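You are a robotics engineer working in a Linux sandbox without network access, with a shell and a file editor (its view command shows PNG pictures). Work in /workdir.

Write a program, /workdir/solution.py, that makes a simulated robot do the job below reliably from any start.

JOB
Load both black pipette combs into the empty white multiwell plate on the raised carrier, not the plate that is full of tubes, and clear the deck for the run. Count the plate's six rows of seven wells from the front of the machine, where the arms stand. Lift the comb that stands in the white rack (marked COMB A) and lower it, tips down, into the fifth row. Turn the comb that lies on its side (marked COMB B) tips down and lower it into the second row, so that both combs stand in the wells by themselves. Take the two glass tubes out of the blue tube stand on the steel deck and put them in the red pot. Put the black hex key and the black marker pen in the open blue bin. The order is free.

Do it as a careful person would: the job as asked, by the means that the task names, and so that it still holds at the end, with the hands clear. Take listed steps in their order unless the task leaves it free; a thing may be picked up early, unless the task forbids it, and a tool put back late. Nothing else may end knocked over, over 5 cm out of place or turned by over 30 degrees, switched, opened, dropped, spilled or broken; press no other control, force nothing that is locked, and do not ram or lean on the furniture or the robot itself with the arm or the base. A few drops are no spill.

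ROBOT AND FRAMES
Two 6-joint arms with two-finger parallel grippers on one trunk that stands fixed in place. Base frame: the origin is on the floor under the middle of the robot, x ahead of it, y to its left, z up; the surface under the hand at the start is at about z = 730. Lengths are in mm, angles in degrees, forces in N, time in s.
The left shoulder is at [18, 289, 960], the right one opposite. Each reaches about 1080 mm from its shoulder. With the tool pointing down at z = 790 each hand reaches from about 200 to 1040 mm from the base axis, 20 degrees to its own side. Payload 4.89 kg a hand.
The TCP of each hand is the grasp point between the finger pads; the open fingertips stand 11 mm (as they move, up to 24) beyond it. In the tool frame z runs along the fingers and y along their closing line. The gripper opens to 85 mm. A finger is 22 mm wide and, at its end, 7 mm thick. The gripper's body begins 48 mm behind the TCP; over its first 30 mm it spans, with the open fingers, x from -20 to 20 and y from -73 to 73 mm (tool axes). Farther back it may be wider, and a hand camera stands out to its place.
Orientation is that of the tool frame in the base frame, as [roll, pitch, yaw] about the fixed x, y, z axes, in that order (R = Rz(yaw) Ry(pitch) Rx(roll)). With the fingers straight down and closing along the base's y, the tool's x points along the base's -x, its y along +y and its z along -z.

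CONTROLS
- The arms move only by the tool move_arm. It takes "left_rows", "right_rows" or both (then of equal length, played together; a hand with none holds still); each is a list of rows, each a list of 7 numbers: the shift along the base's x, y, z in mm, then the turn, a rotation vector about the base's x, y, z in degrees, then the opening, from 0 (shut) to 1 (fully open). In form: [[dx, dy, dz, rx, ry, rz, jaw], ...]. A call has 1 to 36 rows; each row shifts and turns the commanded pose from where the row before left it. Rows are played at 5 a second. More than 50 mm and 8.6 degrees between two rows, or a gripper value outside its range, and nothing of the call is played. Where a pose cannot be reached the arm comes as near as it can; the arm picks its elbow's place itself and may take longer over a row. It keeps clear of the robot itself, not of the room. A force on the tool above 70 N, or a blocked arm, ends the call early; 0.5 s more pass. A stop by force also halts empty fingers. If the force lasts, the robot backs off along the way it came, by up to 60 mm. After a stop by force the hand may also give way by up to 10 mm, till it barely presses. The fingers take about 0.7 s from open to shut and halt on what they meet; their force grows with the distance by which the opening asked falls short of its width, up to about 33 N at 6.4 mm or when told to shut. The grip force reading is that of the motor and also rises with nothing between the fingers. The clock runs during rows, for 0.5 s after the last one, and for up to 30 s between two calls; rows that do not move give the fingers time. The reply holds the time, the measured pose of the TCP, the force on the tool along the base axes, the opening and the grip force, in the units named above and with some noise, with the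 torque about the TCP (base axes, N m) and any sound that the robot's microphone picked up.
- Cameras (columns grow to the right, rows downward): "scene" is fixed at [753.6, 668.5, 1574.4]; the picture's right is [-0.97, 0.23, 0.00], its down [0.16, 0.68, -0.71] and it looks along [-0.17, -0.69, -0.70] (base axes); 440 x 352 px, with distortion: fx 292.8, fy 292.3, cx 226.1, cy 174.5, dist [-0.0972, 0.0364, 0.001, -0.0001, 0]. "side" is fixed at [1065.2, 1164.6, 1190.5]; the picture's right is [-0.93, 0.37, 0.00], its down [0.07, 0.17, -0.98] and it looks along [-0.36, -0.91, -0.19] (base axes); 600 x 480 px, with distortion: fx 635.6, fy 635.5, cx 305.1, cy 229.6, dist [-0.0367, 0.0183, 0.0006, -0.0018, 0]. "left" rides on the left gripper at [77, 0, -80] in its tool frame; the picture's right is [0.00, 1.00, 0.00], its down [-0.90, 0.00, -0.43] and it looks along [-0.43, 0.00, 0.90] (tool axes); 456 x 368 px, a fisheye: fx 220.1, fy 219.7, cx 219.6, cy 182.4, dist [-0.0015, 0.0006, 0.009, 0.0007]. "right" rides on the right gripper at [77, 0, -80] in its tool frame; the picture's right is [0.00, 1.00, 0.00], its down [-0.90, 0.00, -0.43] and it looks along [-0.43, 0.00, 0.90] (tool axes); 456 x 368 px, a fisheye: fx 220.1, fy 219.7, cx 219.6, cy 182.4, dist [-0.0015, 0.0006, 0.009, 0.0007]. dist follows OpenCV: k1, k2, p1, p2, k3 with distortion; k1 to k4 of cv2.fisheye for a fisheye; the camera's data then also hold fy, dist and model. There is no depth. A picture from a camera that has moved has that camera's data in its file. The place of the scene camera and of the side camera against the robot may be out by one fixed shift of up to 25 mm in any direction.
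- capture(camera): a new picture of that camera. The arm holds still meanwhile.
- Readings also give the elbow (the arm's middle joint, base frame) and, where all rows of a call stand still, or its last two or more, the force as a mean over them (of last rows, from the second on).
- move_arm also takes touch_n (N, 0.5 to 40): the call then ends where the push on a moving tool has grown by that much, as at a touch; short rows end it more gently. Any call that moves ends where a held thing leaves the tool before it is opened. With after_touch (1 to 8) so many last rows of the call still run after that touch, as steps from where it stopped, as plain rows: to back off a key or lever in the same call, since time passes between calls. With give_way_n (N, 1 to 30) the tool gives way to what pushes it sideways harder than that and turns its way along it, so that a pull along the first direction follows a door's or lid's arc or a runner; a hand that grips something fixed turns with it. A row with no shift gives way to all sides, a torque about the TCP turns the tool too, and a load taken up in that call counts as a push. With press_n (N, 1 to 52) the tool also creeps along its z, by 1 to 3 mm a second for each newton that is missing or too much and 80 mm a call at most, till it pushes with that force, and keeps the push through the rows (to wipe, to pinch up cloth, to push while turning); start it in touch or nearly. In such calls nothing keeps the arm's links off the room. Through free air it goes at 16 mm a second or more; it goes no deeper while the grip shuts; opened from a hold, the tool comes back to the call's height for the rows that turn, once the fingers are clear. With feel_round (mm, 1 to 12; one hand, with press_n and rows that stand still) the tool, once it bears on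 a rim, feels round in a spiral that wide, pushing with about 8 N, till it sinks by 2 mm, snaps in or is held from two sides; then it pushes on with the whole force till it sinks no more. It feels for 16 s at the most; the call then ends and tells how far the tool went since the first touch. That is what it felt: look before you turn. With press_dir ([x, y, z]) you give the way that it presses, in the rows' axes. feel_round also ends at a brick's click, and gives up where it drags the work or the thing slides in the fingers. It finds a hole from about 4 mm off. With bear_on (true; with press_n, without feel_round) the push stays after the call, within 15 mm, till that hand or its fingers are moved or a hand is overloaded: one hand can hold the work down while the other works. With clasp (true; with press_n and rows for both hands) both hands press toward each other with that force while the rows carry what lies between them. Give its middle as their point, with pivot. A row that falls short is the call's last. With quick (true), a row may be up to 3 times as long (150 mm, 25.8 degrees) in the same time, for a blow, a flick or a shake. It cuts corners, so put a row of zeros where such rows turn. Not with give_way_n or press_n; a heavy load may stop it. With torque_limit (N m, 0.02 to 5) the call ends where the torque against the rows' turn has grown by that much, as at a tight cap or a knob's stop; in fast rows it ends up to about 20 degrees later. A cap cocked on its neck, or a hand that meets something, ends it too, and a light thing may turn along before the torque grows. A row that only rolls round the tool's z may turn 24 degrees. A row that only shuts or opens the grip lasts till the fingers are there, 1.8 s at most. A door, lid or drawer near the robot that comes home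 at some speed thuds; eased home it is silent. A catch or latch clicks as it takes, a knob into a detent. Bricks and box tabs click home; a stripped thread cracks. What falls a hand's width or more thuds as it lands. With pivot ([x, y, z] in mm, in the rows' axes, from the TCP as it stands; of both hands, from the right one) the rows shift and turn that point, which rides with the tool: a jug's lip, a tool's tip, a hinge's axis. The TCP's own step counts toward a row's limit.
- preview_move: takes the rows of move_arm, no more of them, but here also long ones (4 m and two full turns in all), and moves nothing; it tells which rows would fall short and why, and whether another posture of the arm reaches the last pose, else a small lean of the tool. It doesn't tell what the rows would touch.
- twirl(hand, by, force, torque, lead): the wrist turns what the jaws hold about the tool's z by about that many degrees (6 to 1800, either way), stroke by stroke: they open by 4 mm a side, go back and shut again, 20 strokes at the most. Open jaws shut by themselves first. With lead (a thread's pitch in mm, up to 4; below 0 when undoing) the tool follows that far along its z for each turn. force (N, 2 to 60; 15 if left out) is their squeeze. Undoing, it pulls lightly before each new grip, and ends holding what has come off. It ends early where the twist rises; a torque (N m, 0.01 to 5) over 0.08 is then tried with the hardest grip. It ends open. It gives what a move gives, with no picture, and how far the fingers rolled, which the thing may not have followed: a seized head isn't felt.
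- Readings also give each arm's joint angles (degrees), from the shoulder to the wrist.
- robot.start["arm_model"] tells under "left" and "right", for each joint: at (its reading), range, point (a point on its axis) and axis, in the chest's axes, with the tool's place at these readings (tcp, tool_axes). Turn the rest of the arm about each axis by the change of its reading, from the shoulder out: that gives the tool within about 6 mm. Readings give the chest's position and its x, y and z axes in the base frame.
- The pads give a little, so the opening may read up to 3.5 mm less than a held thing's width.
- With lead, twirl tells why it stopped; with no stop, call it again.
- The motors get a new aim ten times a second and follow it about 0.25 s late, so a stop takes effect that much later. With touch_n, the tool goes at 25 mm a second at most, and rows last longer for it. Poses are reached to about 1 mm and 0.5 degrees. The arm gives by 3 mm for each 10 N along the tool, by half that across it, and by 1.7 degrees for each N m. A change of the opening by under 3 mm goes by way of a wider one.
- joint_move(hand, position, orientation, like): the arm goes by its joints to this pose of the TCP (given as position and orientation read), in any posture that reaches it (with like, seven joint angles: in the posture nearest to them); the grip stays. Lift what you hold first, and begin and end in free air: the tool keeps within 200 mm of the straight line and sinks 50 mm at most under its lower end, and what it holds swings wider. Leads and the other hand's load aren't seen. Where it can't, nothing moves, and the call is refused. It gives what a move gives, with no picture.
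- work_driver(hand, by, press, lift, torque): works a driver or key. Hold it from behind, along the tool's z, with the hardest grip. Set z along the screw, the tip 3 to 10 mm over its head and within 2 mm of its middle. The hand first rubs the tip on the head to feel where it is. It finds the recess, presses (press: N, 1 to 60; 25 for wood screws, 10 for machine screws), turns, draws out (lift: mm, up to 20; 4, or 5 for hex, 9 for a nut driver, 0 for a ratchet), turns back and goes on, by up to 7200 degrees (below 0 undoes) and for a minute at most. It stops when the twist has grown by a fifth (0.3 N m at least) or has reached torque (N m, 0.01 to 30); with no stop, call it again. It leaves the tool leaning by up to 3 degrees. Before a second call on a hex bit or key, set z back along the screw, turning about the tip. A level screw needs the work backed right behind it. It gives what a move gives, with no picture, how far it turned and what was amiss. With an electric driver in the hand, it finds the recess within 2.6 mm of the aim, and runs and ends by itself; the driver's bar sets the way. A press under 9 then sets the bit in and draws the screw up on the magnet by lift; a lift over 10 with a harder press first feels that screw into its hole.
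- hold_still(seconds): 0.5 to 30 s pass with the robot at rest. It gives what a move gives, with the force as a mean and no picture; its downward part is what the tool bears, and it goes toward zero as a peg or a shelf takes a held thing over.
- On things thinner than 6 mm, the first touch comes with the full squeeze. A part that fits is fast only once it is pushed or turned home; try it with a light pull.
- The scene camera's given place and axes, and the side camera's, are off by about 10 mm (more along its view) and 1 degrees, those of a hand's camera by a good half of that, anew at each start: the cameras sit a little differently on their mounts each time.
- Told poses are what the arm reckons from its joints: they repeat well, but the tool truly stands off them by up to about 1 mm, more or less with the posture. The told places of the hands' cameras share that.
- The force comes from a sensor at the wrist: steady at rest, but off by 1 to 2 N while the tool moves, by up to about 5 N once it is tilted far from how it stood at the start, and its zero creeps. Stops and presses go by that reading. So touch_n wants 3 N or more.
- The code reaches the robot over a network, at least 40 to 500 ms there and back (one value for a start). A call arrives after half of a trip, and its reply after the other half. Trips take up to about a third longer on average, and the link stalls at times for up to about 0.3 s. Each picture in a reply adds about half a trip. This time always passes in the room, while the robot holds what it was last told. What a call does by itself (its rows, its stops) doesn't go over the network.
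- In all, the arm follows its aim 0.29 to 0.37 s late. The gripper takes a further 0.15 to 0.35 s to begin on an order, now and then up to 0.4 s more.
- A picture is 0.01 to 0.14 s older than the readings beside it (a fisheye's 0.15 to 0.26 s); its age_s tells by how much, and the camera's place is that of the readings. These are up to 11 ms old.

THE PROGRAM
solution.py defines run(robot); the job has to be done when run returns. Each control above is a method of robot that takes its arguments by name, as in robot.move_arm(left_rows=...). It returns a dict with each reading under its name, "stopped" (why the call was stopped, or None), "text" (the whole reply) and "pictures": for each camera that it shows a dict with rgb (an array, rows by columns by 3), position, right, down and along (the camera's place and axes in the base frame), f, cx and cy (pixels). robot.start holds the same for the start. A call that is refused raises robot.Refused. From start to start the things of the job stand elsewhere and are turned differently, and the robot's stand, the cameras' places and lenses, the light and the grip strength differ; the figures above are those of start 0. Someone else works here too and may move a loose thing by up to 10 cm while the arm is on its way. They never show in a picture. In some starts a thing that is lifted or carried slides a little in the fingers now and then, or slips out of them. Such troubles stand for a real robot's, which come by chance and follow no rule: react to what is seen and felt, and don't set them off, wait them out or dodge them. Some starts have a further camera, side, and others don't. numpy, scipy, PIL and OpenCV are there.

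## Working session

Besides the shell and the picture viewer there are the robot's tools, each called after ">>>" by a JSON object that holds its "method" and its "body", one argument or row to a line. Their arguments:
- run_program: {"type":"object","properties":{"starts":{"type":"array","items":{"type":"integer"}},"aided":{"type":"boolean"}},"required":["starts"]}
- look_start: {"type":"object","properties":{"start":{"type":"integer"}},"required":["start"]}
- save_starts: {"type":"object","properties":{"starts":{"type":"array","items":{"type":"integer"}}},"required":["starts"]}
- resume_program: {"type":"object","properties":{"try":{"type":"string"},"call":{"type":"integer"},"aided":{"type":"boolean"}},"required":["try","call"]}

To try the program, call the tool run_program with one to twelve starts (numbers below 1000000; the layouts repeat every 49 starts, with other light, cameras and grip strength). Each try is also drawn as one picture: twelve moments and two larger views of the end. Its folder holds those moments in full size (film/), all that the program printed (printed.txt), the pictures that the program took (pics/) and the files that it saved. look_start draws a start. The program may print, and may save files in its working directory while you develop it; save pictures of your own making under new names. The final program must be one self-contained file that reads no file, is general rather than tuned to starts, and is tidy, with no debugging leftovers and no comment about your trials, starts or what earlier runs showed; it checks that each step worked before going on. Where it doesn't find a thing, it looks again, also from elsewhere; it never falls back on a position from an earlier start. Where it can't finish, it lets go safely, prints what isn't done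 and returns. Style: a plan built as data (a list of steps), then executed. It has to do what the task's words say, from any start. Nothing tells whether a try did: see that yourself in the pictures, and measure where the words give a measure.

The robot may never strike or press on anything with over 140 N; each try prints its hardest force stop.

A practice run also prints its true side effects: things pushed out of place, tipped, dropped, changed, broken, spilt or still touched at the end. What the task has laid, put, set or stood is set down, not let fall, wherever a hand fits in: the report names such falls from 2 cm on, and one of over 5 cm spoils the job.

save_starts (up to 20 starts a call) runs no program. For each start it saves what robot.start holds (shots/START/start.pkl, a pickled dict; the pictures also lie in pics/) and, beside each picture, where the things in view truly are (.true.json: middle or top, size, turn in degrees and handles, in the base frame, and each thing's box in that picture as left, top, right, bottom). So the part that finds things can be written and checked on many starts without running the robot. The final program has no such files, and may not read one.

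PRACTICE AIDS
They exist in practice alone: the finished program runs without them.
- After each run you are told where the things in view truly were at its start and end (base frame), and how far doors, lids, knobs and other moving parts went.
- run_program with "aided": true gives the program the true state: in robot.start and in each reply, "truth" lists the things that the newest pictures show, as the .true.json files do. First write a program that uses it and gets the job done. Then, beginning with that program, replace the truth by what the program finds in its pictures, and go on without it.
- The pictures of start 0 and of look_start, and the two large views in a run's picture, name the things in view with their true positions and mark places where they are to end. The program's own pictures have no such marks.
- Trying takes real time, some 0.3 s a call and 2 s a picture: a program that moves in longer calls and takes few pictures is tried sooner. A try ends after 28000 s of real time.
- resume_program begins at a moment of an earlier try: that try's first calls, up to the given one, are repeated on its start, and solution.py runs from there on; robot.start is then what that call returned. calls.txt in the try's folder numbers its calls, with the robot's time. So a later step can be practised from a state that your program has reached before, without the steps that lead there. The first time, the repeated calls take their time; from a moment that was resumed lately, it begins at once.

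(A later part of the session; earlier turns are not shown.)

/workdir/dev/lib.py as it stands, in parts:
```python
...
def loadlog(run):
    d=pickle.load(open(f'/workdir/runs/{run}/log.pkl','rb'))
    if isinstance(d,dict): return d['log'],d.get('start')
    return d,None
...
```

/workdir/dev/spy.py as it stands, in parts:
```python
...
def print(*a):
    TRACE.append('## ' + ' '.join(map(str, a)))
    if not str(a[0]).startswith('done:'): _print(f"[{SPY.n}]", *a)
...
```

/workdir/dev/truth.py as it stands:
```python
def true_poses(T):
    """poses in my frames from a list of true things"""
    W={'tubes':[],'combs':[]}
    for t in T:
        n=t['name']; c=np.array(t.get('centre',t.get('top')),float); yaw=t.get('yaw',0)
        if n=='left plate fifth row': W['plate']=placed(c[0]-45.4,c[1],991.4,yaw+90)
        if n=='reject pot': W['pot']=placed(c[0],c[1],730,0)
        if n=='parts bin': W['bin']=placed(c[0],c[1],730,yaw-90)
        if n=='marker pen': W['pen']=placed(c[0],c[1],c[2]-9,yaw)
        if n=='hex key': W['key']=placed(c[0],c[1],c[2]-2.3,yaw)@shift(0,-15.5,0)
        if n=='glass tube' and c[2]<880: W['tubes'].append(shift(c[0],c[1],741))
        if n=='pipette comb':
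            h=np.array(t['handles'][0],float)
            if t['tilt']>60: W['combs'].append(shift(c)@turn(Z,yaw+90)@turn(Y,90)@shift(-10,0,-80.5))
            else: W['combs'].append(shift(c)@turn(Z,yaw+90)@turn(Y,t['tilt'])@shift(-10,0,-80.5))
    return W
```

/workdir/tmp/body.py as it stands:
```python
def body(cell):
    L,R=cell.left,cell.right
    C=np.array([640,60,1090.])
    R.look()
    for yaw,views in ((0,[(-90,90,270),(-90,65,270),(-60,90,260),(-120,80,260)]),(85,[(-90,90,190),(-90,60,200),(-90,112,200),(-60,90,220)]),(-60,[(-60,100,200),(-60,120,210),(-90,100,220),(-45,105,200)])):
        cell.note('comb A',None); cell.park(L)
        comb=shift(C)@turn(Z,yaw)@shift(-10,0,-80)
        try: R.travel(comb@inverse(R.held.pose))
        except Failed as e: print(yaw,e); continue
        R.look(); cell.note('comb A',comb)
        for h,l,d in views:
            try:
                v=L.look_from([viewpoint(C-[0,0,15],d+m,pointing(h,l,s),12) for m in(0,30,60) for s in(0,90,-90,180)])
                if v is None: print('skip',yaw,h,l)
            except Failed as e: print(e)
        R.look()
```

```bash
cd /workdir && ls runs | tr '\n' ' '; for r in runs/013* runs/018*; do echo "== $r"; grep -v '^done' $r/printed.txt | cut -c1-160 | head -14; done; cat dev/spy.py; cat dev/tr.sh
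```

```text
004_start0 005_start0 006_start0 007_start2 008_start0 008_start14 009_start0 009_start3 010_start0 011_start0 012_start0 012_start5 013_start1 013_start2 013_start4 013_start6 013_start7 013_start8 014_start4 015_start4 016_start4 017_start4 018_start1 018_start2 018_start5 018_start7 019_start4 020_start4 021_start4 022_start4 023_start4 == runs/013_start1
[97] hex key into the bin SLIP [538.0, -100.0, 871.0] stopped in row 9 (right hand): the held thing left the tool; the commanded pose is now the measured one th
[99] [([373.0, -115.0, 732.0], 137.0, 0), ([373.0, -115.0, 732.0], 137.0, 0)]
[159] comb B into the second row SLIP [807.0, 134.0, 994.0] None thud
[161] [([894.0, -184.0, 1043.0], -90.0, 7), ([904.0, 208.0, 751.0], -55.0, 90), ([894.0, -184.0, 1043.0], -90.0, 7), ([904.0, 208.0, 751.0], -55.0, 90)]
== runs/013_start2
[103] hex key into the bin SLIP [348.0, 183.0, 884.0] stopped in row 5 (right hand): the held thing left the tool; the commanded pose is now the measured one th
[105] [([319.0, 147.0, 736.0], -43.0, 0), ([319.0, 147.0, 736.0], -43.0, 0)]
== runs/013_start4
[95] hex key into the bin: the fingers missed the key
[106] hex key into the bin SLIP [573.0, -127.0, 854.0] stopped in row 8 (right hand): the held thing left the tool; the commanded pose is now the measured one t
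[108] [([712.0, -100.0, 732.0], -76.0, 0), ([712.0, -100.0, 732.0], -76.0, 0)]
== runs/013_start6
== runs/013_start7
[97] hex key into the bin: the fingers missed the key
[109] hex key into the bin: the fingers missed the key
[136] comb A into the fifth row SLIP [570.0, 340.0, 955.0] stopped in row 10 (right hand): the held thing left the tool; the commanded pose is now the measured 
[138] [([550.0, 340.0, 815.0], -90.0, 5), ([815.0, 91.0, 751.0], -82.0, 90), ([550.0, 340.0, 815.0], -90.0, 5), ([815.0, 91.0, 751.0], -82.0, 90)]
== runs/013_start8
== runs/018_start1
[136] comb A into the fifth row: the comb A slipped out of the fingers
[182] comb B into the second row: the comb B slipped out of the fingers
[212] the job is done
== runs/018_start2
[102] hex key into the bin: the key slipped out of the fingers
[113] hex key into the bin: the fingers missed the key
[127] hex key into the bin: the key slipped out of the fingers
[146] hex key into the bin: the key slipped out of the fingers
[179] marker pen into the bin: the pen is no longer there
[189] marker pen into the bin: the pen is no longer there
[202] marker pen into the bin: the pen slipped out of the fingers
[281] the job is done
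== runs/018_start5
[101] hex key into the bin: the key slipped out of the fingers
[235] comb B into the second row: the left arm fell short
[246] the job is done
== runs/018_start7
[104] hex key into the bin: the key slipped out of the fingers
[117] hex key into the bin: the fingers missed the key
[148] marker pen into the bin: the pen slipped out of the fingers
[192] marker pen into the bin: no room for the hand at the pen
[194] marker pen into the bin: no room for the hand at the pen
[196] marker pen into the bin: no room for the hand at the pen
[198] marker pen into the bin: no room for the hand at the pen
[254] not done: marker pen into the bin


# ======================= development logging =======================
import pickle, time as _time, traceback as _tb, inspect as _insp
LOG, TRACE = [], []
def _where():
    skip = ('_where', 'capture', 'move_arm', '_play', 'follow', '<lambda>', '<listcomp>', '<genexpr>', 'run', '_run', 'spied', 'look', 'look_from')
    f, names = _insp.currentframe(), []
    while f is not None and f.f_code.co_name != '_run' and len(names) < 12:
        if f.f_code.co_name == 'run': break
        if f.f_code.co_name not in skip: names.append(f.f_code.co_name)
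        f = f.f_back
    return '/'.join(names[::-1])
def _r(v, n=1): return np.round(np.array(v, float), n).tolist()
def _p(pose): return f"{_r(pose[:3,3])} yaw{bearing(pose[:3,0]):.1f} z{_r(pose[:3,2],3)}"
class Spy:
    def __init__(s, robot):
        s.r, s.start, s.last, s.Refused, s.n, s.truth, s.cell = robot, robot.start, robot.start, robot.Refused, 0, robot.start.get('truth'), None
    def move_arm(s, **k):
        side = 'left' if 'left_rows' in k else 'right'
        s.n += 1
        s.last = o = s.r.move_arm(**k)
        TRACE.append(f"{s.n} t{o['time']:.0f} {side[0]} {_where()} n{len(k[side+'_rows'])} -> {_r(o[side+'_position'])} F{_r(o[side+'_contact_force'])} T{_r(o[side+'_wrist_torque'],2)} gap{o[side+'_finger_gap']} g{o[side+'_grasp_force']}" + (f" STOP {o['stopped'][:70]}" if o['stopped'] else '') + ''.join(f" {key}={o[key]}" for key in o if 'sound' in key or 'hear' in key))
        return o
    def hold_still(s, **k):
        s.n += 1
        s.last = o = s.r.hold_still(**k)
        TRACE.append(f"{s.n} t{o['time']:.0f} hold {_where()} L{_r(o['left_contact_force'])} R{_r(o['right_contact_force'])}")
        return o
    def capture(s, camera):
        s.n += 1
        o = s.r.capture(camera=camera)
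        s.truth = o.get('truth')
        c = s.cell
        LOG.append(dict(cam=camera, pic=o['pictures'][camera], state={k: v for k, v in s.last.items() if k not in ('pictures', 'arm_model', 'truth')},
                        truth=o.get('truth'), tag=_where(), call=s.n, poses=dict(c.poses), plate=c.plate, rack=c.rack,
                        mounts=dict(left=c.left.mount, right=c.right.mount), held={a.side: (a.held.name, a.held.pose.copy()) for a in (c.left, c.right) if a.held}))
        TRACE.append(f"{s.n} PIC{len(LOG)-1} {camera} {_where()}")
        return o
_TRUE = {'comb A': 'pipette comb', 'comb B': 'pipette comb', 'tube': 'glass tube', 'pot': 'reject pot', 'bin': 'parts bin', 'pen': 'marker pen', 'key': 'hex key'}
_MID = {'comb A': (10, 0, 80.5), 'comb B': (10, 0, 80.5), 'tube': (0, 0, 46), 'pot': (0, 0, 43), 'bin': (0, 0, 62.5), 'pen': (0, 0, 9), 'key': (0, 15.5, 2.5)}
def _err(name, pose):
    T = [t for t in (SPY.truth or []) if t['name'] == _TRUE.get(name)]
    if not T or pose is None: return ''
    c = apply(pose, _MID[name]); t = min(T, key=lambda t: np.linalg.norm(c - t['centre']))
    s = f" ERR{_r(c - t['centre'])} tyaw{t['yaw']} tilt{t['tilt']}/{angle_between(pose[:3,2],Z):.1f}"
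    if name.startswith('comb'): s += f" dyaw{(bearing(pose[:3,1])-t['yaw']+90)%180-90:.1f} H{_r(apply(pose,(HANDLE_X,0,140))-t['handles'][0])}"
    return s
def _wrap(owner, name, show):
    plain = owner[name] if isinstance(owner, dict) else getattr(owner, name)
    def spied(*a, **k):
        t = _time.process_time(); out = plain(*a, **k)
        if name == 'standing' and 'in_rack' in _where(): return out
        TRACE.append(f"      {name}: {show(out, *a)} cpu{_time.process_time()-t:.1f}"); return out
    if isinstance(owner, dict): owner[name] = spied
    else: setattr(owner, name, spied)
_name = lambda th: [n for n in THINGS if THINGS[n] is th][0]
_wrap(Cell, 'note', lambda o, c, n, p: f"{n} {None if p is None else _p(p)}{_err(n, p)}")
_wrap(Thing, 'spot', lambda o, th, *a: f"{_name(th)} {o[0]:.2f}")
_wrap(Cell, 'standing', lambda o, c, n, *a: f"{n} {o[0]:.2f} {_p(o[1])}{_err(n, o[1])}")
_wrap(Grid, 'calibrate', lambda o, *a: f"{_p(o[0])} {_r(o[1],2)}")
_wrap(globals(), 'fit_tube', lambda o, *a: f"{o[0]:.2f}{_err('tube', o[1])}")
_wrap(globals(), 'measure_held_comb', lambda o, a, *r: f"{_p(a.pose @ a.held.pose)}{_err(a.held.name, a.pose @ a.held.pose)}")
_wrap(globals(), 'one_more_in_pot', lambda o, c, a: f"{o} {c.glass_in_pot:.3f}")
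_wrap(globals(), 'lying_tubes', lambda o, *a: ' '.join(f"{s:.2f}{_r(apply(p, TUBE.middle),0)}" for s, p in o[:3]))
_wrap(Cell, 'in_rack', lambda o, c, n, *a: f"{n} {o[0]:.2f} {_p(o[1])}{_err(n, o[1])}")
_wrap(Cell, 'across_rack', lambda o, c, n, *a: f"{n} {o[0]:.2f} {_p(o[1])}{_err(n, o[1])}")
_score = Shape.score
def _scored(sh, views, pose):
    v = _score(sh, views, pose)
    if not any(w in _where() for w in ('spot', 'fit_tube', '_rack', 'standing')): TRACE.append(f"        score {v:.2f}")
    return v
Shape.score = _scored
_print = print
def print(*a):
    TRACE.append('## ' + ' '.join(map(str, a)))
    if not str(a[0]).startswith('done:'): _print(f"[{SPY.n}]", *a)
_init = Cell.__init__
def _cellinit(c, robot): _init(c, robot); robot.cell = c
Cell.__init__ = _cellinit
_run = run
def run(robot):
    global SPY
    SPY = Spy(robot)
    try: _run(SPY)
    except Exception: _print(_tb.format_exc()[-900:])
    finally:
        pickle.dump(dict(log=LOG, start={k: v for k, v in robot.start.items()}), open('log.pkl', 'wb'))
        open('trace.txt', 'w').write('\n'.join(TRACE) + '\n')
#!/bin/bash
# tr.sh RUN FROM TO : trace between call numbers
awk -v a=$2 -v b=$3 '/^[0-9]+ /{n=$1} n>=a && n<=b' /workdir/runs/$1/trace.txt | sed 's/load_comb\///; s/stopped in row/row/; s/ cpu0\.0//; s/(right hand)//; s/(left hand)//; s/the force on the tool changed by as.*/touch/; s/z\[-\?0\.0, -\?0\.0, 1\.0\]//; s/, / /g' | cut -c1-${4:-190}
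```

```bash
cd /workdir && cat dev/mock.py; cat dev/lib.py; cat dev/resume.py; cat dev/sub.py
```

```text
from lib import *
import lib, json
exec(open('/workdir/dev/truth.py').read())
class Mock:
    class Refused(Exception): pass
    def __init__(s,st):
        s.start=st; s.r={k:v for k,v in st.items()}; s.ch={k:Chain(st,k) for k in('left','right')}; s.block={'left':0,'right':0}; s.t=0; s.n=0; s.pics=0
    def move_arm(s,left_rows=None,right_rows=None,**k):
        side='left' if left_rows else 'right'; rows=left_rows or right_rows; ch=s.ch[side]
        r=dict(s.r); q=np.array(r[side+'_joint angles'],float); P=toolpose(r,side)
        for row in rows:
            if np.linalg.norm(row[:3])>50 or np.linalg.norm(row[3:6])>8.6: raise s.Refused(str(row))
            Q=turn(row[3:6])@P; Q[:3,3]=P[:3,3]+row[:3]; P=Q
            j=ch.solve(P,q[ch.used])
            if j is None: print('   MOCK unreachable',side,P[:3,3]); break
            q[ch.used]=j; s.t+=.2
        s.t+=.8; s.n+=1
        P=ch.forward(q[ch.used])[0]
        r[side+'_position']=P[:3,3]; r[side+'_orientation']=Rotation.from_matrix(P[:3,:3]).as_euler('xyz',degrees=True); r[side+'_joint angles']=q
        r[side+'_finger_gap']=max(rows[-1][6]*85,s.block[side]); r['stopped']=None; s.r=r; return r
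def one(n,edit=None):
    st=pickle.load(open(f'shots/{n}/start.pkl','rb')); T={}
    for f in glob.glob(f'shots/{n}/pics/*.true.json'):
        d=json.load(open(f)); d=d if isinstance(d,list) else d.get('things',d)
        for t in d: T[(t['name'],tuple(t.get('centre',t.get('top'))))]=t
    W=true_poses(T.values())
    if 'plate' not in W or any(k not in W for k in('pot','bin','pen','key')): print(n,'incomplete',list(W)); return
    off=shift(W['plate'][:3,3]-[880.6,-183,991.4])
    W['rack']=off@placed(702,340,774,0); W['stand']=off@placed(650,-310,730,0)
    W['comb A']=off@shift(632.6,340,735.8)@turn(Y,5.3); W['comb B']=off@shift(915,91,751)@turn(Z,8)@turn(Y,90)@shift(-10,0,-80.5)
    W['tubes']=[W['stand']@shift(0,0,11),W['stand']@shift(0,72,11)]
    if edit: edit(W)
    if os.environ.get('W'): print({k:(W[k][:2,3].round(),round(bearing(W[k][:3,0]))) for k in('pen','key','bin','pot','stand')})
    m=Mock(st); notes=[]
    class V: covers=[]
    def look(a): m.pics+=1; v=V(); v.eye=apply(a.pose,LENS); return v
    Arm.look=look
    Grid.find=lambda g,v:W['plate' if g is WELLS else 'rack']
    def cal(g,vs): notes.append(f'cal{len(vs)}'); return W['plate' if g is WELLS else 'rack'],np.zeros(6)
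    Grid.calibrate=cal
    Cell.lying=lambda c,name,vs:(1,W[name]) if not(name.startswith('comb') and tilt(W[name])<45) else (0,None)
    Cell.in_rack=lambda c,name,v:(1,W[name]) if tilt(W[name])<45 else (0,None)
    Cell.across_rack=lambda c,name,v:(0,None)
    Cell.confirm=lambda c,name,v:c.accept(name,1,W[name])
    Cell.standing=lambda c,name,v,g:(1,W[name])
    lib.fit_tube=lambda c,v,g:max([(float(apart(g,t)[0]<9),t) for t in W['tubes']]+[(0,g)],key=lambda x:x[0])
    lib.lies_in_bin=lambda c,nm:c.look_at(c.use(c.right),apply(c.poses['bin'],(0,0,5)),280) is not None
    lib.find_lying_tube=lambda c,a:W['lying']
    def omp(c,a):
        c.tubes_in_pot+=1; return c.look_at(a,apply(c.poses['pot'],(0,0,80)),190) is not None
    lib.one_more_in_pot=omp
    lib.measure_held_comb=lambda a:None
    def tk(c,a,name,w,sq):
        m.block[a.side]=w-.5
        notes.append(f"{a.side[0].upper()}{name}:lean{angle_between(a.pose[:3,2],-Z):.0f},room{a.clearance(a.joints,ignore=('deck',name)):.0f}")
        if name=='tube': W['tubes']=[t for t in W['tubes'] if apart(t,c.poses['tube'])[0]>5]
        TK(c,a,name,w,sq)
    def lg(c,a,sp,away):
        nm=a.held.name; W[nm]=a.pose@a.held.pose; m.block[a.side]=0
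        notes.append(f">{a.clearance(a.joints,load=np.zeros((0,3)),ignore=('deck',)):.0f}")
        if nm=='tube': notes.append(f'h{W[nm][2,3]-735:.0f}t{tilt(W[nm]):.0f}')
        if nm.startswith('comb'): notes.append(str((apply(W[nm],COMB.middle)-off[:3,3])[:2].round())+(f'{bearing(W[nm][:3,2]):.0f}' if tilt(W[nm])>45 else f'f{bearing(W[nm][:3,0]):.0f}'))
        LG(c,a,sp,away)
    def feel(a,goal,force=4,speed=4):
        FE(a,lifted(goal,6) if force==3.5 else lifted(goal,8) if force==6 else lifted(goal,5) if force==4 else goal,force,speed); return force<7 or force==10
    Arm.feel=feel
    lib.take,lib.let_go=tk,lg
    out=[]; lib.print=lambda *a:out.append(' '.join(map(str,a)))
    t=time.time()
    try: lib.run(m)
    except Failed as e: out.append('CRASH '+str(e))
    print(n,W['plate'][:2,3].round(),f'{m.t:.0f}s {m.n}c {m.pics}p cpu{time.time()-t:.0f}',' '.join(notes).replace('lean','').replace('room','').replace('cal8 cal8','').replace('Rtube:0,19 >7 ','T ').replace('comb ',''),list(dict.fromkeys(o for o in out if not o.startswith(('done','not done')) and o!='the job is done'))[:4],flush=True)
TK,LG,FE=lib.take,lib.let_go,Arm.feel
if __name__=='__main__':
    for n in sys.argv[1:]: one(int(n))
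import pickle, glob, sys, os, time
import numpy as np, cv2
np.set_printoptions(suppress=True, precision=2, linewidth=170)
for _f in sorted(glob.glob('/workdir/src/p[0-9]_*.py')):
    exec(compile(open(_f).read(), _f, 'exec'))
def toolpose(state, side):
    p=shift(state[f'{side}_position']); p[:3,:3]=Rotation.from_euler('xyz',state[f'{side}_orientation'],degrees=True).as_matrix(); return p
def loadlog(run):
    d=pickle.load(open(f'/workdir/runs/{run}/log.pkl','rb'))
    if isinstance(d,dict): return d['log'],d.get('start')
    return d,None
def mkview(e,mount=None):
    s=e['state']; c=e['cam']
    return View(e['pic'],np.zeros(6) if mount is None else np.array(mount,float),toolpose(s,c),s[f'{c}_finger_gap'])
def montage(ims,out,cols=3):
    h=max(i.shape[0] for i in ims);w=max(i.shape[1] for i in ims)
    M=np.zeros(((len(ims)+cols-1)//cols*h,cols*w,3),np.uint8)
    for k,i in enumerate(ims):
        r,c=divmod(k,cols)
        if i.ndim==2: i=np.dstack([i]*3)
        M[r*h:r*h+i.shape[0],c*w:c*w+i.shape[1]]=i
    cv2.imwrite(out,M[:,:,::-1])
def big(view,sc=2):
    return cv2.resize(view.rgb.astype(np.uint8),None,fx=sc,fy=sc,interpolation=cv2.INTER_CUBIC)
def dots(im,px,sc=2,col=(255,0,0),r=1):
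    for p in np.reshape(px,(-1,2)):
        if np.isfinite(p).all() and np.abs(p).max()<2000: cv2.circle(im,(int(((p[0]+.5)*sc-.5)*8),int(((p[1]+.5)*sc-.5)*8)),int(r*8),col,-1,cv2.LINE_AA,3)
    return im
COL={(0,-1):(255,60,60),(0,1):(60,160,255),(0,0):(0,255,0),(1,1):(255,255,0),(2,1):(255,255,0),(3,1):(255,200,0)}
def overlay(view,shape,pose,sc=3,thin=.5,crop=True,im=None,r=.8,margin=20):
    im=big(view,sc) if im is None else im
    rows=shape.edges(view,pose,4*thin)[0]; px=view.project(apply(pose,rows[:,:3]))
    for p,q in zip(px,rows): dots(im,p,sc,COL[(int(q[6]),int(q[7]))],r)
    if crop and len(px):
        a=np.maximum(px.min(0)-margin,0).astype(int)*sc; b=(px.max(0)+margin).astype(int)*sc
        im=im[a[1]:b[1],a[0]:b[0]]
    return im
def oldviews(run,M):
    log,_=loadlog(run); out=[]
    for e in log:
        if 'cam' not in e or e['cam'] not in M: out.append(None); continue
        if 'pic' not in e: e['pic']=e['pictures'][e['cam']]
        v=mkview(e,M[e['cam']]); v.tag=e['tag']; v.truth=e['truth']; out.append(v)
    return out
M0={'right':[3.59,5.83,16.66,-0.09,0.36,0.06],'left':[5.98,3.26,8.49,0.28,0.6,0.26]}
def ortho(v,P,ar,br,sc=5,step=10):
    a=np.arange(ar[0],ar[1],1/sc); b=np.arange(br[0],br[1],1/sc)
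    A,B=np.meshgrid(a,b); im=cv2.remap(v.rgb,v.project(apply(P,np.dstack([A,B,A*0]))).astype(np.float32),None,cv2.INTER_CUBIC).clip(0,255).astype(np.uint8)
    ov=im.copy()
    for x in range(int(np.ceil(ar[0]/step))*step,int(ar[1]),step):
        c=int(round((x-ar[0])*sc)); cv2.line(ov,(c,0),(c,9999),(0,255,0),1)
        for i in (im,ov): cv2.putText(i,str(x),(c-8,10),0,.35,(255,255,0),1)
    for y in range(int(np.ceil(br[0]/step))*step,int(br[1]),step):
        c=int(round((y-br[0])*sc)); cv2.line(ov,(0,c),(9999,c),(0,255,0),1)
        for i in (im,ov): cv2.putText(i,str(y),(0,c+4),0,.35,(255,255,0),1)
    return cv2.addWeighted(im,.8,ov,.2,0)
def closeness(S,views,pose,sig=.8):
    t=0;n=0
    for v in views:
        rows=S.edges(v,pose)[0]; m,w=S._misses(v,pose,rows,2.5)
        t+=(w*np.exp(-.5*(m/sig)**2)).sum(); n+=rows[:,8].sum()
    return t/max(n,1)
def tune(make,P,groups,steps=(1.5,.7,.3),only=None,sig=.8):
    """groups: list of [views,pose,spread,pivot]"""
    def cost(P):
        S=make(**P); return sum(closeness(S,g[0],g[1],sig)*len(g[0]) for g in groups)/sum(len(g[0]) for g in groups)
    for st in steps:
        S=make(**P)
        for g in groups: g[1]=S.refine(g[0],g[1],g[2],g[1]@shift(g[3]))
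        best=cost(P)
        for k in (only or P):
            for d in (st,-st):
                moved_=False
                while True:
                    Q=dict(P); Q[k]=round(P[k]+d,2); c=cost(Q)
                    if c>best+1e-5: best,P,moved_=c,Q,True
                    else: break
                if moved_: break
        print(st,round(best,3),flush=True)
    print(P); return P
def views_of(run,M=None):
    log,_=loadlog(run); M=M or log[-1]['mounts']; out=[]
    for e in log:
        v=mkview(e,M[e['cam']]); v.tag=e['tag']; v.truth=e['truth']; v.e=e; out.append(v)
    return out
def truths(v,name): return [t for t in (v.truth or []) if t['name']==name]
def save(im,name='tmp/a.png'): cv2.imwrite('/workdir/'+name,im[:,:,::-1])
def recal(run):
    V=views_of(run); M={}; G={}
    for g,k,s in((WELLS,'find_plate/_cal','right'),(RACK_HOLES,'find_rack/_cal','left')):
        G[s],M[s]=g.calibrate([v for v in V if v.tag.startswith(k)])
    V=views_of(run,M); return V,M,G
def comb_true(t):
    return shift(t['centre'])@turn(Z,t['yaw']+90)@turn(Y,t['tilt'])@shift(-10,0,-80.5)
class FakeRobot:
    def __init__(s,start): s.start=start
def cell_at(run,k):
    log,start=loadlog(run); e=log[k]
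    if 'arm_model' not in start: start=loadlog('013_start4')[1]
    c=Cell(FakeRobot({**start,**e['state']})); c.plate,c.rack=e['plate'],e['rack']
    for n in('unseen deck','unseen machine'): c.obstacles.pop(n,None)
    c.obstacles.update({n:[Obstacle(c.plate,*b) for b in bs] for n,bs in MACHINE.items()}); c.obstacles['rack']=[Obstacle(c.rack,*RACK)]
    for n,p in e['poses'].items(): c.note(n,p)
    for a in (c.left,c.right): a.mount=e['mounts'][a.side]
    return c
"""python3 dev/resume.py RUN PIC body.py : builds solution.py that rebuilds the cell as at that picture and runs body(cell)"""
import sys,pickle,base64,subprocess,glob,numpy as np
run,k,body=sys.argv[1],int(sys.argv[2]),sys.argv[3]
d=pickle.load(open(f'/workdir/runs/{run}/log.pkl','rb')); e=d['log'][k]
def plain(x):
    if isinstance(x,np.ndarray): return x.tolist()
    if isinstance(x,dict): return {k:plain(v) for k,v in x.items()}
    if isinstance(x,(list,tuple)): return [plain(v) for v in x]
    if isinstance(x,np.generic): return x.item()
    return x
S=plain(dict(start={k:v for k,v in d['start'].items() if k in('arm_model','chest position')},state={k:v for k,v in e['state'].items() if k!='text'},**{k:e[k] for k in('poses','plate','rack','mounts','held')}))
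src=''.join(open(f).read() for f in sorted(glob.glob('/workdir/src/p[0-9]_*.py')))
src+=f'''
_S={S!r}
def run(robot):
    robot.start={{**_S['start'],**_S['state'],**robot.start}}; robot.last=robot.start
    cell=Cell(robot); A=np.array
    cell.plate,cell.rack=A(_S['plate']),A(_S['rack'])
    for k in('unseen deck','unseen machine'): cell.obstacles.pop(k,None)
    cell.obstacles.update({{n:[Obstacle(cell.plate,*b) for b in bs] for n,bs in MACHINE.items()}}); cell.obstacles['rack']=[Obstacle(cell.rack,*RACK)]
    for n,p in _S['poses'].items(): cell.note(n,None if p is None else A(p))
    for a in(cell.left,cell.right):
        a.mount=A(_S['mounts'][a.side]); a.opening=min(a.gap,85.)
        if a.side in _S['held']:
            n,p=_S['held'][a.side]; a.held=Held(n,A(p),a.gap,[a.pose,a.pose]); a.opening=0.0 if n!='tube' else 18.5
    body(cell)
'''+open(body).read()+open('/workdir/dev/spy.py').read()
open('/workdir/solution.py','w').write(src); print('call',e['call'])
def sub(p,*pairs):
    p='/workdir/src/'+p; s=open(p).read()
    for a,b in zip(pairs[::2],pairs[1::2]):
        assert s.count(a)==1,(p,a,s.count(a)); s=s.replace(a,b)
    open(p,'w').write(s)
def between(p,a,b,new):
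    p='/workdir/src/'+p; s=open(p).read(); i=s.index(a); j=s.index(b,i+1) if b else len(s)
    open(p,'w').write(s[:i]+new+s[j:])
```

```bash
cd /workdir && grep -h "note: pen \[" runs/018*/trace.txt | cut -c1-140 | head -30; dev/tr.sh 018_start2 172 205 170; echo; dev/tr.sh 018_start5 226 246 200
```

```text
      note: pen [462.6, -38.3, 730.0] yaw-13.0 z[0.0, -0.0, 1.0] ERR[1.6, 0.7, -0.0] tyaw-13.0 tilt0/0.0 cpu0.0
      note: pen [461.9, -38.1, 730.0] yaw-12.8 z[0.0, -0.0, 1.0] ERR[0.9, 0.9, -0.0] tyaw-13.0 tilt0/0.0 cpu0.0
      note: pen [461.7, -37.6, 730.0] yaw-12.4 z[0.0, -0.0, 1.0] ERR[0.7, 1.4, -0.0] tyaw-13.0 tilt0/0.0 cpu0.0
      note: pen [410.0, 181.9, 740.7] yaw131.6 z[-0.007, 0.0, 1.0] ERR[-1.0, -2.1, -142.3] tyaw132.0 tilt0/0.4 cpu0.0
      note: pen [411.0, 182.5, 735.0] yaw131.6 z[0.0, -0.0, 1.0] ERR[0.0, -0.5, -4.0] tyaw132.0 tilt0/0.0 cpu0.0
      note: pen [582.8, -41.0, 730.0] yaw-34.9 z[0.0, -0.0, 1.0] ERR[1.8, -0.0, -0.0] tyaw-35.0 tilt0/0.0 cpu0.0
      note: pen [582.4, -40.6, 730.0] yaw-34.9 z[0.0, -0.0, 1.0] ERR[1.4, 0.4, -0.0] tyaw-35.0 tilt0/0.0 cpu0.0
      note: pen [582.5, -40.9, 730.0] yaw-34.5 z[0.0, -0.0, 1.0] ERR[1.5, 0.1, -0.0] tyaw-35.0 tilt0/0.0 cpu0.0
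      note: pen [582.2, -40.5, 730.0] yaw-34.9 z[0.0, -0.0, 1.0] ERR[1.2, 0.5, -0.0] tyaw-35.0 tilt0/0.0 cpu0.0
      note: pen [582.7, -40.6, 730.0] yaw-34.7 z[0.0, -0.0, 1.0] ERR[1.7, 0.4, -0.0] tyaw-35.0 tilt0/0.0 cpu0.0
      note: pen [582.3, -40.3, 730.0] yaw-35.1 z[0.0, -0.0, 1.0] ERR[1.3, 0.7, -0.0] tyaw-35.0 tilt0/0.0 cpu0.0
      note: pen [582.1, -39.8, 730.0] yaw-34.7 z[0.0, -0.0, 1.0] ERR[1.1, 1.2, -0.0] tyaw-35.0 tilt0/0.0 cpu0.0
      note: pen [570.8, -28.5, 730.0] yaw-35.0 z[-0.0, 0.0, 1.0] ERR[0.8, -0.5, -1.0] tyaw-35.0 tilt54/0.0 cpu0.0
      note: pen [570.6, -28.5, 730.0] yaw-34.8 z[0.0, -0.0, 1.0] ERR[0.6, -0.5, -1.0] tyaw-35.0 tilt54/0.0 cpu0.0
      note: pen [570.2, -27.4, 730.0] yaw-34.4 z[0.0, -0.0, 1.0] ERR[0.2, 0.6, -1.0] tyaw-35.0 tilt54/0.0 cpu0.0
      note: pen [342.6, 177.9, 738.3] yaw-140.1 z[-0.001, -0.001, 1.0] ERR[0.6, -0.1, -147.7] tyaw-140.0 tilt52/0.1 cpu0.0
      note: pen [346.1, 172.3, 735.0] yaw-141.1 z[0.0, 0.0, 1.0] ERR[-0.9, -0.7, -0.0] tyaw-141.0 tilt108/0.0 cpu0.0
      note: pen [402.9, -123.7, 730.0] yaw48.9 z[0.0, 0.0, 1.0] ERR[-0.1, -0.7, -0.0] tyaw49.0 tilt0/0.0 cpu0.0
      note: pen [402.5, -122.6, 730.0] yaw48.7 z[0.0, 0.0, 1.0] ERR[-0.5, 0.4, -0.0] tyaw49.0 tilt0/0.0 cpu0.0
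      note: pen [402.2, -122.3, 730.0] yaw48.7 z[0.0, 0.0, 1.0] ERR[-0.8, 0.7, -0.0] tyaw49.0 tilt0/0.0 cpu0.0
      note: pen [454.1, 179.8, 740.5] yaw30.9 z[0.004, -0.006, 1.0] ERR[-0.9, 0.7, -143.5] tyaw30.0 tilt0/0.4 cpu0.0
      note: pen [455.3, 180.1, 735.0] yaw30.4 z[-0.0, -0.0, 1.0] ERR[0.3, 2.1, -4.0] tyaw31.0 tilt0/0.0 cpu0.0
      note: pen [321.2, -163.7, 730.0] yaw-21.6 z[0.0, -0.0, 1.0] ERR[1.2, 0.3, -0.0] tyaw-21.0 tilt0/0.0 cpu0.0
      note: pen [320.1, -163.4, 730.0] yaw-21.5 z[0.0, -0.0, 1.0] ERR[0.1, 0.6, -0.0] tyaw-21.0 tilt0/0.0 cpu0.0
      note: pen [320.2, -163.3, 730.0] yaw-21.5 z[0.0, -0.0, 1.0] ERR[0.2, 0.7, -0.0] tyaw-21.0 tilt0/0.0 cpu0.0
      note: pen [366.8, 14.1, 730.0] yaw-1.7 z[0.0, 0.0, 1.0] ERR[0.8, 1.1, -0.0] tyaw-1.0 tilt0/0.0 cpu0.0
      note: pen [366.3, 13.4, 730.0] yaw-1.6 z[0.0, 0.0, 1.0] ERR[0.3, 0.4, -0.0] tyaw-1.0 tilt0/0.0 cpu0.0
      note: pen [366.2, 13.4, 730.0] yaw-1.6 z[0.0, 0.0, 1.0] ERR[0.2, 0.4, -0.0] tyaw-1.0 tilt0/0.0 cpu0.0
      note: pen [366.2, 13.4, 730.0] yaw-1.6 z[0.0, 0.0, 1.0] ERR[0.2, 0.4, -0.0] tyaw-1.0 tilt0/0.0 cpu0.0
      note: pen [366.5, 13.2, 730.0] yaw-1.6 z[0.0, 0.0, 1.0] ERR[0.5, 0.2, -0.0] tyaw-1.0 tilt0/0.0 cpu0.0
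172 t521 r attempt/stow/lies_in_bin/look_at/travel n25 -> [347.1 187.1 926.4] F[-0.7 -0.2 -0.5] T[0.02 -0.1 -0.01] gap16.7 g0.1
173 PIC49 right attempt/stow/lies_in_bin/look_at
        score 0.57
      note: bin [342.7 178.8 730.0] yaw40.1  ERR[-0.3 -0.2 0.5] tyaw130.0 tilt0/0.0
      spot: key 0.54 cpu0.5
      spot: key 0.47 cpu0.4
      note: key [373.4 204.9 735.0] yaw40.5  ERR[-0.7 -1.3 1.5] tyaw41.0 tilt0/0.0
## done: hex key into the bin
174 t526 r attempt/stow/locate/look_closely/look_at/travel n13 -> [584.7 -40.1 958.0] F[-0.3 -0.1 -0.6] T[0.02 -0.05 -0.01] gap16.7 g0.1
175 PIC50 right attempt/stow/locate/look_closely/look_at
        score 0.68
      note: pen [582.4 -40.6 730.0] yaw-34.9  ERR[1.4 0.4 -0.0] tyaw-35.0 tilt0/0.0
176 t529 r attempt/stow/approach/travel n4 -> [585.1 -39.7 1027.9] F[-0.2 0.0 -0.8] T[-0.02 -0.05 -0.02] gap30.8 g0.0
177 t532 r attempt/stow/approach/travel n9 -> [510.9 -72.9 886.0] F[0.1 -0.1 -0.5] T[0.0 0.0 0.01] gap30.8 g0.0
178 t534 r attempt/stow/approach/travel n6 -> [567.9 -29.8 856.3] F[-0.7 0.1 -0.4] T[-0.02 -0.15 0.02] gap30.8 g0.1
179 PIC51 right attempt/stow/approach
        score 0.27
      spot: pen 0.39 cpu1.1
      note: pen None
## marker pen into the bin: the pen is no longer there
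180 t537 r attempt/recover/grip/stay n3 -> [567.9 -29.9 856.3] F[-0.5 -0.2 -0.6] T[0.02 -0.12 0.02] gap38.9 g0.1
181 t540 r attempt/recover/line n9 -> [554.7 -20.3 944.9] F[-0.3 -0.4 -0.1] T[0.06 -0.05 0.02] gap38.9 g0.0
182 t544 r attempt/stow/locate/look_at/travel n14 -> [570.0 -49.5 1018.6] F[-0.5 0.0 -0.7] T[0.0 -0.06 0.0] gap38.9 g0.0
183 PIC52 right attempt/stow/locate/look_at
      spot: pen 0.71 cpu1.6
      note: pen [582.5 -40.9 730.0] yaw-34.5  ERR[1.5 0.1 -0.0] tyaw-35.0 tilt0/0.0
184 t549 r attempt/stow/locate/look_closely/look_at/travel n8 -> [584.8 -40.0 957.5] F[-0.4 -0.3 0.1] T[0.03 -0.07 0.01] gap38.9 g0.0
185 PIC53 right attempt/stow/locate/look_closely/look_at
        score 0.67
      note: pen [582.2 -40.5 730.0] yaw-34.9  ERR[1.2 0.5 -0.0] tyaw-35.0 tilt0/0.0
186 t552 r attempt/stow/approach/travel n4 -> [586.3 -40.2 1028.4] F[-0.3 0.1 -0.7] T[-0.01 -0.05 -0.01] gap30.8 g0.0
187 t555 r attempt/stow/approach/travel n9 -> [510.9 -72.7 886.1] F[0.5 0.2 -0.1] T[-0.03 0.07 0.0] gap30.8 g0.0
188 t557 r attempt/stow/approach/travel n6 -> [566.9 -29.9 856.5] F[-1.3 -0.1 0.2] T[0.01 -0.18 0.03] gap30.8 g0.0
189 PIC54 right attempt/stow/approach
        score 0.27
      spot: pen 0.30 cpu1.1
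      note: pen None
## marker pen into the bin: the pen is no longer there
190 t561 r attempt/stow/locate/look_at/travel n4 -> [511.5 -73.2 886.0] F[0.1 -0.1 -0.5] T[0.03 0.01 0.01] gap30.8 g0.1
191 t564 r attempt/stow/locate/look_at/travel n14 -> [569.7 -48.9 1018.8] F[-0.5 0.1 -0.8] T[-0.01 -0.09 0.0] gap30.8 g0.1
192 PIC55 right attempt/stow/locate/look_at
      spot: pen 0.73 cpu1.4
      note: pen [582.7 -40.6 730.0] yaw-34.7  ERR[1.7 0.4 -0.0] tyaw-35.0 tilt0/0.0
193 t569 r attempt/stow/locate/look_closely/look_at/travel n8 -> [585.1 -39.5 957.9] F[-0.1 -0.6 0.1] T[0.09 -0.03 -0.01] gap30.8 g0.2
194 PIC56 right attempt/stow/locate/look_closely/look_at
        score 0.68
      note: pen [582.3 -40.3 730.0] yaw-35.1  ERR[1.3 0.7 -0.0] tyaw-35.0 tilt0/0.0
195 t572 r attempt/stow/approach/travel n4 -> [585.8 -40.3 1028.3] F[-0.4 -0.2 -0.5] T[0.03 -0.07 -0.03] gap30.8 g0.0
196 t575 r attempt/stow/approach/travel n9 -> [511.5 -72.6 886.0] F[-0.2 -0.2 -0.5] T[0.05 -0.05 0.01] gap30.8 g0.1
197 t577 r attempt/stow/approach/travel n6 -> [567.4 -29.7 856.7] F[0.5 -0.7 0.4] T[0.1 0.06 0.01] gap30.8 g0.1
198 PIC57 right attempt/stow/approach
        score 0.52
      note: pen [582.1 -39.8 730.0] yaw-34.7  ERR[1.1 1.2 -0.0] tyaw-35.0 tilt0/0.0
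199 t579 r attempt/stow/close_in/line n5 -> [574.7 -34.6 806.7] F[-1.2 -0.8 0.1] T[0.1 -0.19 0.05] gap30.8 g0.0
200 t582 r attempt/stow/close_in/feel n10 -> [580.1 -39.3 757.9] F[-0.3 0.0 0.0] T[-0.01 -0.04 0.03] gap30.8 g0.0
201 t584 r attempt/stow/take/grip/stay n3 -> [580.1 -39.4 758.0] F[-0.8 0.3 0.3] T[-0.03 -0.13 0.03] gap16.7 g11.8
      note: pen None
202 t587 r attempt/stow/carry n8 -> [566.3 -29.6 856.1] F[-0.3 -0.1 -0.1] T[0.01 -0.07 0.01] gap12.7 g0.0 STOP row 8 : the held thing left the tool; the comma
      note: pen None
## marker pen into the bin: the pen slipped out of the fingers
203 t589 r attempt/stow/locate/look_at/travel n4 -> [510.6 -72.2 885.9] F[-0.5 -0.5 -0.3] T[0.08 -0.08 0.04] gap12.7 g0.1
204 t593 r attempt/stow/locate/look_at/travel n14 -> [556.2 -38.8 1018.7] F[-0.6 -0.6 -0.5] T[0.07 -0.09 -0.02] gap12.7 g0.0
205 PIC58 right attempt/stow/locate/look_at
      spot: pen 0.75 cpu1.3
      note: pen [570.8 -28.5 730.0] yaw-35.0  ERR[0.8 -0.5 -1.0] tyaw-35.0 tilt54/0.0

226 PIC67 left attempt/seat/measure_held_comb
        score 0.42
        score 0.42
        score 0.43
      measure_held_comb: [836.2 -184.6 1020.8] yaw-1.2 z[-0.014 -0.003 1.0] ERR[3.1 -0.0 -0.6] tyaw-91.0 tilt8/0.8 dyaw-0.2 H[10.8 -0.3 -1.0] cpu1.0
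227 t593 l attempt/seat/line n5 -> [833.2 -184.2 1171.8] F[2.3 -3.4 -3.0] T[0.09 0.41 0.45] gap24.0 g41.8
228 PIC68 left attempt/seat/measure_held_comb
        score 0.44
        score 0.43
        score 0.43
      measure_held_comb: [837.8 -183.4 1021.1] yaw-1.1 z[-0.014 0.004 1.0] ERR[3.7 -0.3 -0.3] tyaw-91.0 tilt7/0.8 dyaw-0.1 H[10.4 -0.2 -0.7] cpu1.0
229 t595 l attempt/seat/line n5 -> [833.9 -183.0 1171.7] F[3.1 -3.2 -3.3] T[0.09 0.38 0.44] gap24.0 g41.9
230 PIC69 left attempt/seat/measure_held_comb
        score 0.43
        score 0.44
        score 0.43
      measure_held_comb: [836.8 -182.2 1020.9] yaw-2.1 z[-0.009 0.003 1.0] ERR[2.0 -0.3 -0.6] tyaw-91.0 tilt7/0.6 dyaw-1.1 H[9.0 -1.3 -1.0] cpu1.0
231 t597 l attempt/seat/line n5 -> [833.3 -182.8 1171.2] F[1.9 -3.6 -3.0] T[0.11 0.38 0.47] gap24.0 g42.1
232 t598 l attempt/seat/trim n4 -> [833.3 -182.7 1171.2] F[2.0 -3.5 -3.4] T[0.12 0.34 0.47] gap24.0 g41.7
233 t599 l attempt/seat/trim n4 -> [833.6 -181.5 1171.7] F[1.8 -3.6 -2.9] T[0.1 0.39 0.46] gap24.0 g42.0
234 t602 l attempt/seat/feel n27 -> [835.5 -182.5 1149.0] F[2.0 -3.5 -3.4] T[0.11 0.35 0.46] gap24.0 g42.2 STOP row 12 : touch
235 t603 l attempt/seat/line n7 -> [835.8 -181.7 1155.5] F[1.9 -3.7 -3.5] T[0.1 0.33 0.48] gap24.0 g41.7
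## comb B into the second row: the left arm fell short
236 t605 l attempt/recover/put_back/line n4 -> [833.9 -180.1 1171.7] F[2.3 -3.1 -2.9] T[0.08 0.41 0.41] gap24.0 g41.9
237 t608 l attempt/recover/put_back/feel n36 -> [834.4 -181.9 1124.6] F[-0.5 -3.6 -0.2] T[0.14 0.77 0.53] gap24.0 g42.0 STOP row 15 : touch
      note: comb B [834.7 -180.9 973.7] yaw-0.5 z[0.008 0.003 1.0] ERR[1.3 1.2 -47.9] tyaw-91.0 tilt7/0.5 dyaw0.5 H[9.3 0.3 -48.4]
238 t610 l attempt/recover/put_back/let_go/grip/stay n3 -> [835.8 -181.5 1124.2] F[2.0 -3.4 1.3] T[0.11 0.3 0.45] gap39.7 g0.1
239 t612 l attempt/recover/put_back/let_go/line n8 -> [739.1 -201.5 1144.5] F[2.5 -3.2 1.6] T[0.08 0.38 0.45] gap39.7 g0.1
240 t621 l attempt/stands_in_row/use/park/travel n36 -> [393.0 633.5 1206.3] F[0.5 -0.9 0.6] T[0.1 0.12 0.02] gap39.7 g0.0
241 t623 l attempt/stands_in_row/use/park/travel n5 -> [320.7 600.6 1180.2] F[0.2 -0.3 0.3] T[0.06 0.06 -0.02] gap39.7 g0.0
242 t629 r attempt/stands_in_row/look_at/travel n27 -> [827.4 -185.6 1207.6] F[1.6 0.2 -0.5] T[-0.03 0.23 0.0] gap44.8 g0.1
243 PIC70 right attempt/stands_in_row/look_at
      standing: comb B 0.51 [834.8 -183.4 963.4] yaw0.0 z[0.11 0.001 0.994] ERR[0.6 -0.3 -0.7] tyaw-90.0 tilt7/6.3 dyaw0.0 H[-0.4 -0.2 -0.2] cpu0.4
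      standing: comb B 0.24 [838.8 -184.2 964.0] yaw179.9 z[-0.167 -0.002 0.986] ERR[-37.6 -1.4 -1.3] tyaw-90.0 tilt7/9.6 dyaw-0.0 H[-67.9 -1.5 -1.7] cpu0.3
      note: comb B [834.8 -183.4 963.4] yaw0.0 z[0.11 0.001 0.994] ERR[0.6 -0.3 -0.7] tyaw-90.0 tilt7/6.3 dyaw0.0 H[-0.4 -0.2 -0.2]
## done: comb B into the second row
244 t633 r attempt/stands_in_row/look_at/travel n6 -> [889.2 -193.9 1202.9] F[1.3 0.5 -1.2] T[-0.07 0.15 -0.02] gap44.8 g0.0
245 PIC71 right attempt/stands_in_row/look_at
      standing: comb A 0.57 [925.9 -183.2 963.6] yaw-0.0 z[0.106 -0.0 0.994] ERR[0.4 -0.3 -0.4] tyaw-90.0 tilt7/6.1 dyaw-0.0 H[0.1 -0.3 0.1] cpu0.4
      standing: comb A 0.29 [913.7 -183.6 973.8] yaw-179.1 z[0.456 0.009 0.89] ERR[-2.4 -0.0 7.0] tyaw-90.0 tilt7/27.2 dyaw1.0 H[5.9 0.4 4.9] cpu0.2
      note: comb A [925.9 -183.2 963.6] yaw-0.0 z[0.106 -0.0 0.994] ERR[0.4 -0.3 -0.4] tyaw-90.0 tilt7/6.1 dyaw-0.0 H[0.1 -0.3 0.1]
## done: comb A still in its row
## done: left hand clear
246 t640 r attempt/park/travel n27 -> [319.5 -599.9 1180.1] F[1.6 -1.0 -0.3] T[0.16 0.22 -0.01] gap44.8 g0.0
## done: right hand clear
## the job is done
```

```bash
cd /workdir && sed -n 230,240p runs/018_start5/calls.txt | cut -c1-400; dev/tr.sh 018_start5 205 226 170 | grep -v "^ *score"; python3 - <<'E'
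import sys; sys.path.insert(0,'dev')
from lib import *
log,_=loadlog('018_start5')
print(log[69]['state']['text'][:1500])
print(log[69]['state']['left_joint angles'])
E
```

```text
230 595.0 s capture
231 597.1 s move_arm
232 598.0 s move_arm
233 598.9 s move_arm
234 601.9 s move_arm
235 603.1 s move_arm
236 604.8 s move_arm
237 608.4 s move_arm
238 610.1 s move_arm
239 612.4 s move_arm
240 620.9 s move_arm
205 t546 l attempt/seat/line n7 -> [831.9 -184.4 1171.2] F[1.5 -3.2 -3.6] T[0.1 0.31 0.4] gap24.3 g42.2
206 PIC61 left attempt/seat/measure_held_comb
      measure_held_comb: [838.3 -183.6 1020.8] yaw-0.1 z[-0.003 0.003 1.0] ERR[4.0 -0.4 -0.7] tyaw-90.0 tilt9/0.3 dyaw-0.1 H[13.3 -0.2 -0.1] cpu0.9
207 t549 l attempt/seat/line n5 -> [827.7 -184.2 1172.6] F[2.9 -3.5 -2.7] T[0.08 0.45 0.48] gap24.3 g42.3
208 PIC62 left attempt/seat/measure_held_comb
      measure_held_comb: [834.0 -182.9 1022.1] yaw-0.1 z[-0.003 -0.004 1.0] ERR[3.8 -0.2 -0.4] tyaw-90.0 tilt9/0.3 dyaw-0.1 H[13.1 -0.4 0.2] cpu1.0
209 t552 l attempt/seat/line n5 -> [827.4 -184.0 1171.9] F[2.5 -3.3 -2.7] T[0.07 0.46 0.44] gap24.3 g42.3
210 t557 l attempt/seat/feel n27 -> [827.2 -183.8 1123.9] F[2.7 -3.4 -2.4] T[0.13 0.36 0.44] gap24.3 g41.9 STOP row 23 : touch
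211 t560 l attempt/seat/line n11 -> [827.9 -184.3 1171.7] F[2.6 -3.1 -3.1] T[0.09 0.41 0.41] gap24.3 g41.6
212 PIC63 left attempt/seat/measure_held_comb
      measure_held_comb: [832.4 -183.9 1021.2] yaw0.4 z[0.008 0.007 1.0] ERR[4.0 -0.3 -0.4] tyaw-90.0 tilt8/0.6 dyaw0.4 H[13.0 0.2 -0.9] cpu1.0
213 t563 l attempt/seat/line n5 -> [829.4 -182.6 1172.1] F[2.1 -3.4 -3.0] T[0.09 0.4 0.44] gap24.3 g41.7
214 PIC64 left attempt/seat/measure_held_comb
      measure_held_comb: [835.9 -181.0 1021.7] yaw-0.2 z[-0.004 -0.003 1.0] ERR[4.5 -0.3 0.2] tyaw-90.0 tilt9/0.3 dyaw-0.2 H[12.8 -0.5 -0.3] cpu1.0
215 t565 l attempt/seat/line n5 -> [830.1 -181.9 1172.3] F[1.9 -3.5 -2.7] T[0.08 0.43 0.45] gap24.3 g41.8
216 t570 l attempt/seat/feel n27 -> [829.0 -181.8 1124.4] F[1.0 -4.3 -1.4] T[0.03 0.52 0.47] gap24.3 g41.7 STOP row 22 : touch
217 t573 l attempt/seat/line n10 -> [831.1 -181.3 1170.6] F[2.3 -3.2 -3.4] T[0.1 0.36 0.42] gap24.3 g41.7
218 PIC65 left attempt/seat/measure_held_comb
      measure_held_comb: [835.9 -180.6 1020.0] yaw-0.3 z[0.0 0.004 1.0] ERR[3.9 -0.3 -0.5] tyaw-90.0 tilt8/0.2 dyaw-0.3 H[12.4 -0.2 -1.0] cpu1.0
219 t576 l attempt/seat/line n5 -> [829.6 -186.2 1172.1] F[2.2 -3.8 -2.6] T[0.1 0.47 0.52] gap24.3 g41.8
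220 PIC66 left attempt/seat/measure_held_comb
      measure_held_comb: [834.4 -185.3 1021.5] yaw-0.3 z[-0.0 0.003 1.0] ERR[3.4 -0.1 -0.0] tyaw-90.0 tilt8/0.2 dyaw-0.3 H[11.9 0.1 -0.5] cpu1.0
221 t578 l attempt/seat/line n5 -> [829.6 -186.3 1172.1] F[1.8 -4.0 -2.3] T[0.08 0.5 0.53] gap24.3 g42.1
222 t580 l attempt/seat/trim n4 -> [830.5 -185.2 1172.3] F[2.6 -3.4 -3.2] T[0.11 0.38 0.46] gap24.3 g42.0
223 t581 l attempt/seat/trim n4 -> [829.6 -186.3 1171.2] F[1.8 -3.5 -3.1] T[0.09 0.39 0.45] gap24.3 g41.4
224 t587 l attempt/seat/feel n27 -> [831.3 -186.0 1124.1] F[-0.3 -2.1 -0.9] T[0.06 0.81 0.59] gap24.0 g42.3 STOP row 23 : touch
225 t590 l attempt/seat/line n11 -> [831.1 -186.4 1171.5] F[2.0 -3.9 -2.9] T[0.08 0.4 0.53] gap24.0 g41.9
226 PIC67 left attempt/seat/measure_held_comb
      measure_held_comb: [836.2 -184.6 1020.8] yaw-1.2 z[-0.014 -0.003 1.0] ERR[3.1 -0.0 -0.6] tyaw-91.0 tilt8/0.8 dyaw-0.2 H[10.8 -0.3 -1.0] cpu1.0
time: 594.9
left_position: [833.9, -183.0, 1171.7]
left_orientation: [-171.8, 78.5, -161.7]
left_contact_force: [3.1, -3.2, -3.3]
left_wrist_torque: [0.09, 0.38, 0.44]
left_finger_gap: 24.0
left_grasp_force: 41.9
left_joint angles: [40.9, 75.6, 0.0, 5.8, 153.8, 139.5, 15.2]
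left_elbow: [367.1, 144.9, 1066.1]
left hand out of reach, approached as far as the arm can: row 2 (row 2: joint 3 at its end (1 is at the shoulder); short by 5.0 mm and 1.0 degrees)
right_position: [320.3, -599.5, 1180.5]
right_orientation: [-179.9, 0.2, 160.2]
right_contact_force: [1.1, -0.4, -0.6]
right_wrist_torque: [0.07, 0.15, -0.01]
right_finger_gap: 44.8
right_grasp_force: 0.1
right_joint angles: [-59.7, -27.7, 0.0, 105.1, 77.6, 90.0, -39.9]
right_elbow: [-33.0, -246.0, 1336.0]
left joints allow a turn about the tool's z of: [190.0, -160.0]
chest position: [0.1, -0.1, 960.0]
chest axes: [[1.0, 0.0, -0.0002], [0.0, 1.0, 0.0], [0.0002, 0.0, 1.0]]
[40.9, 75.6, 0.0, 5.8, 153.8, 139.5, 15.2]
```

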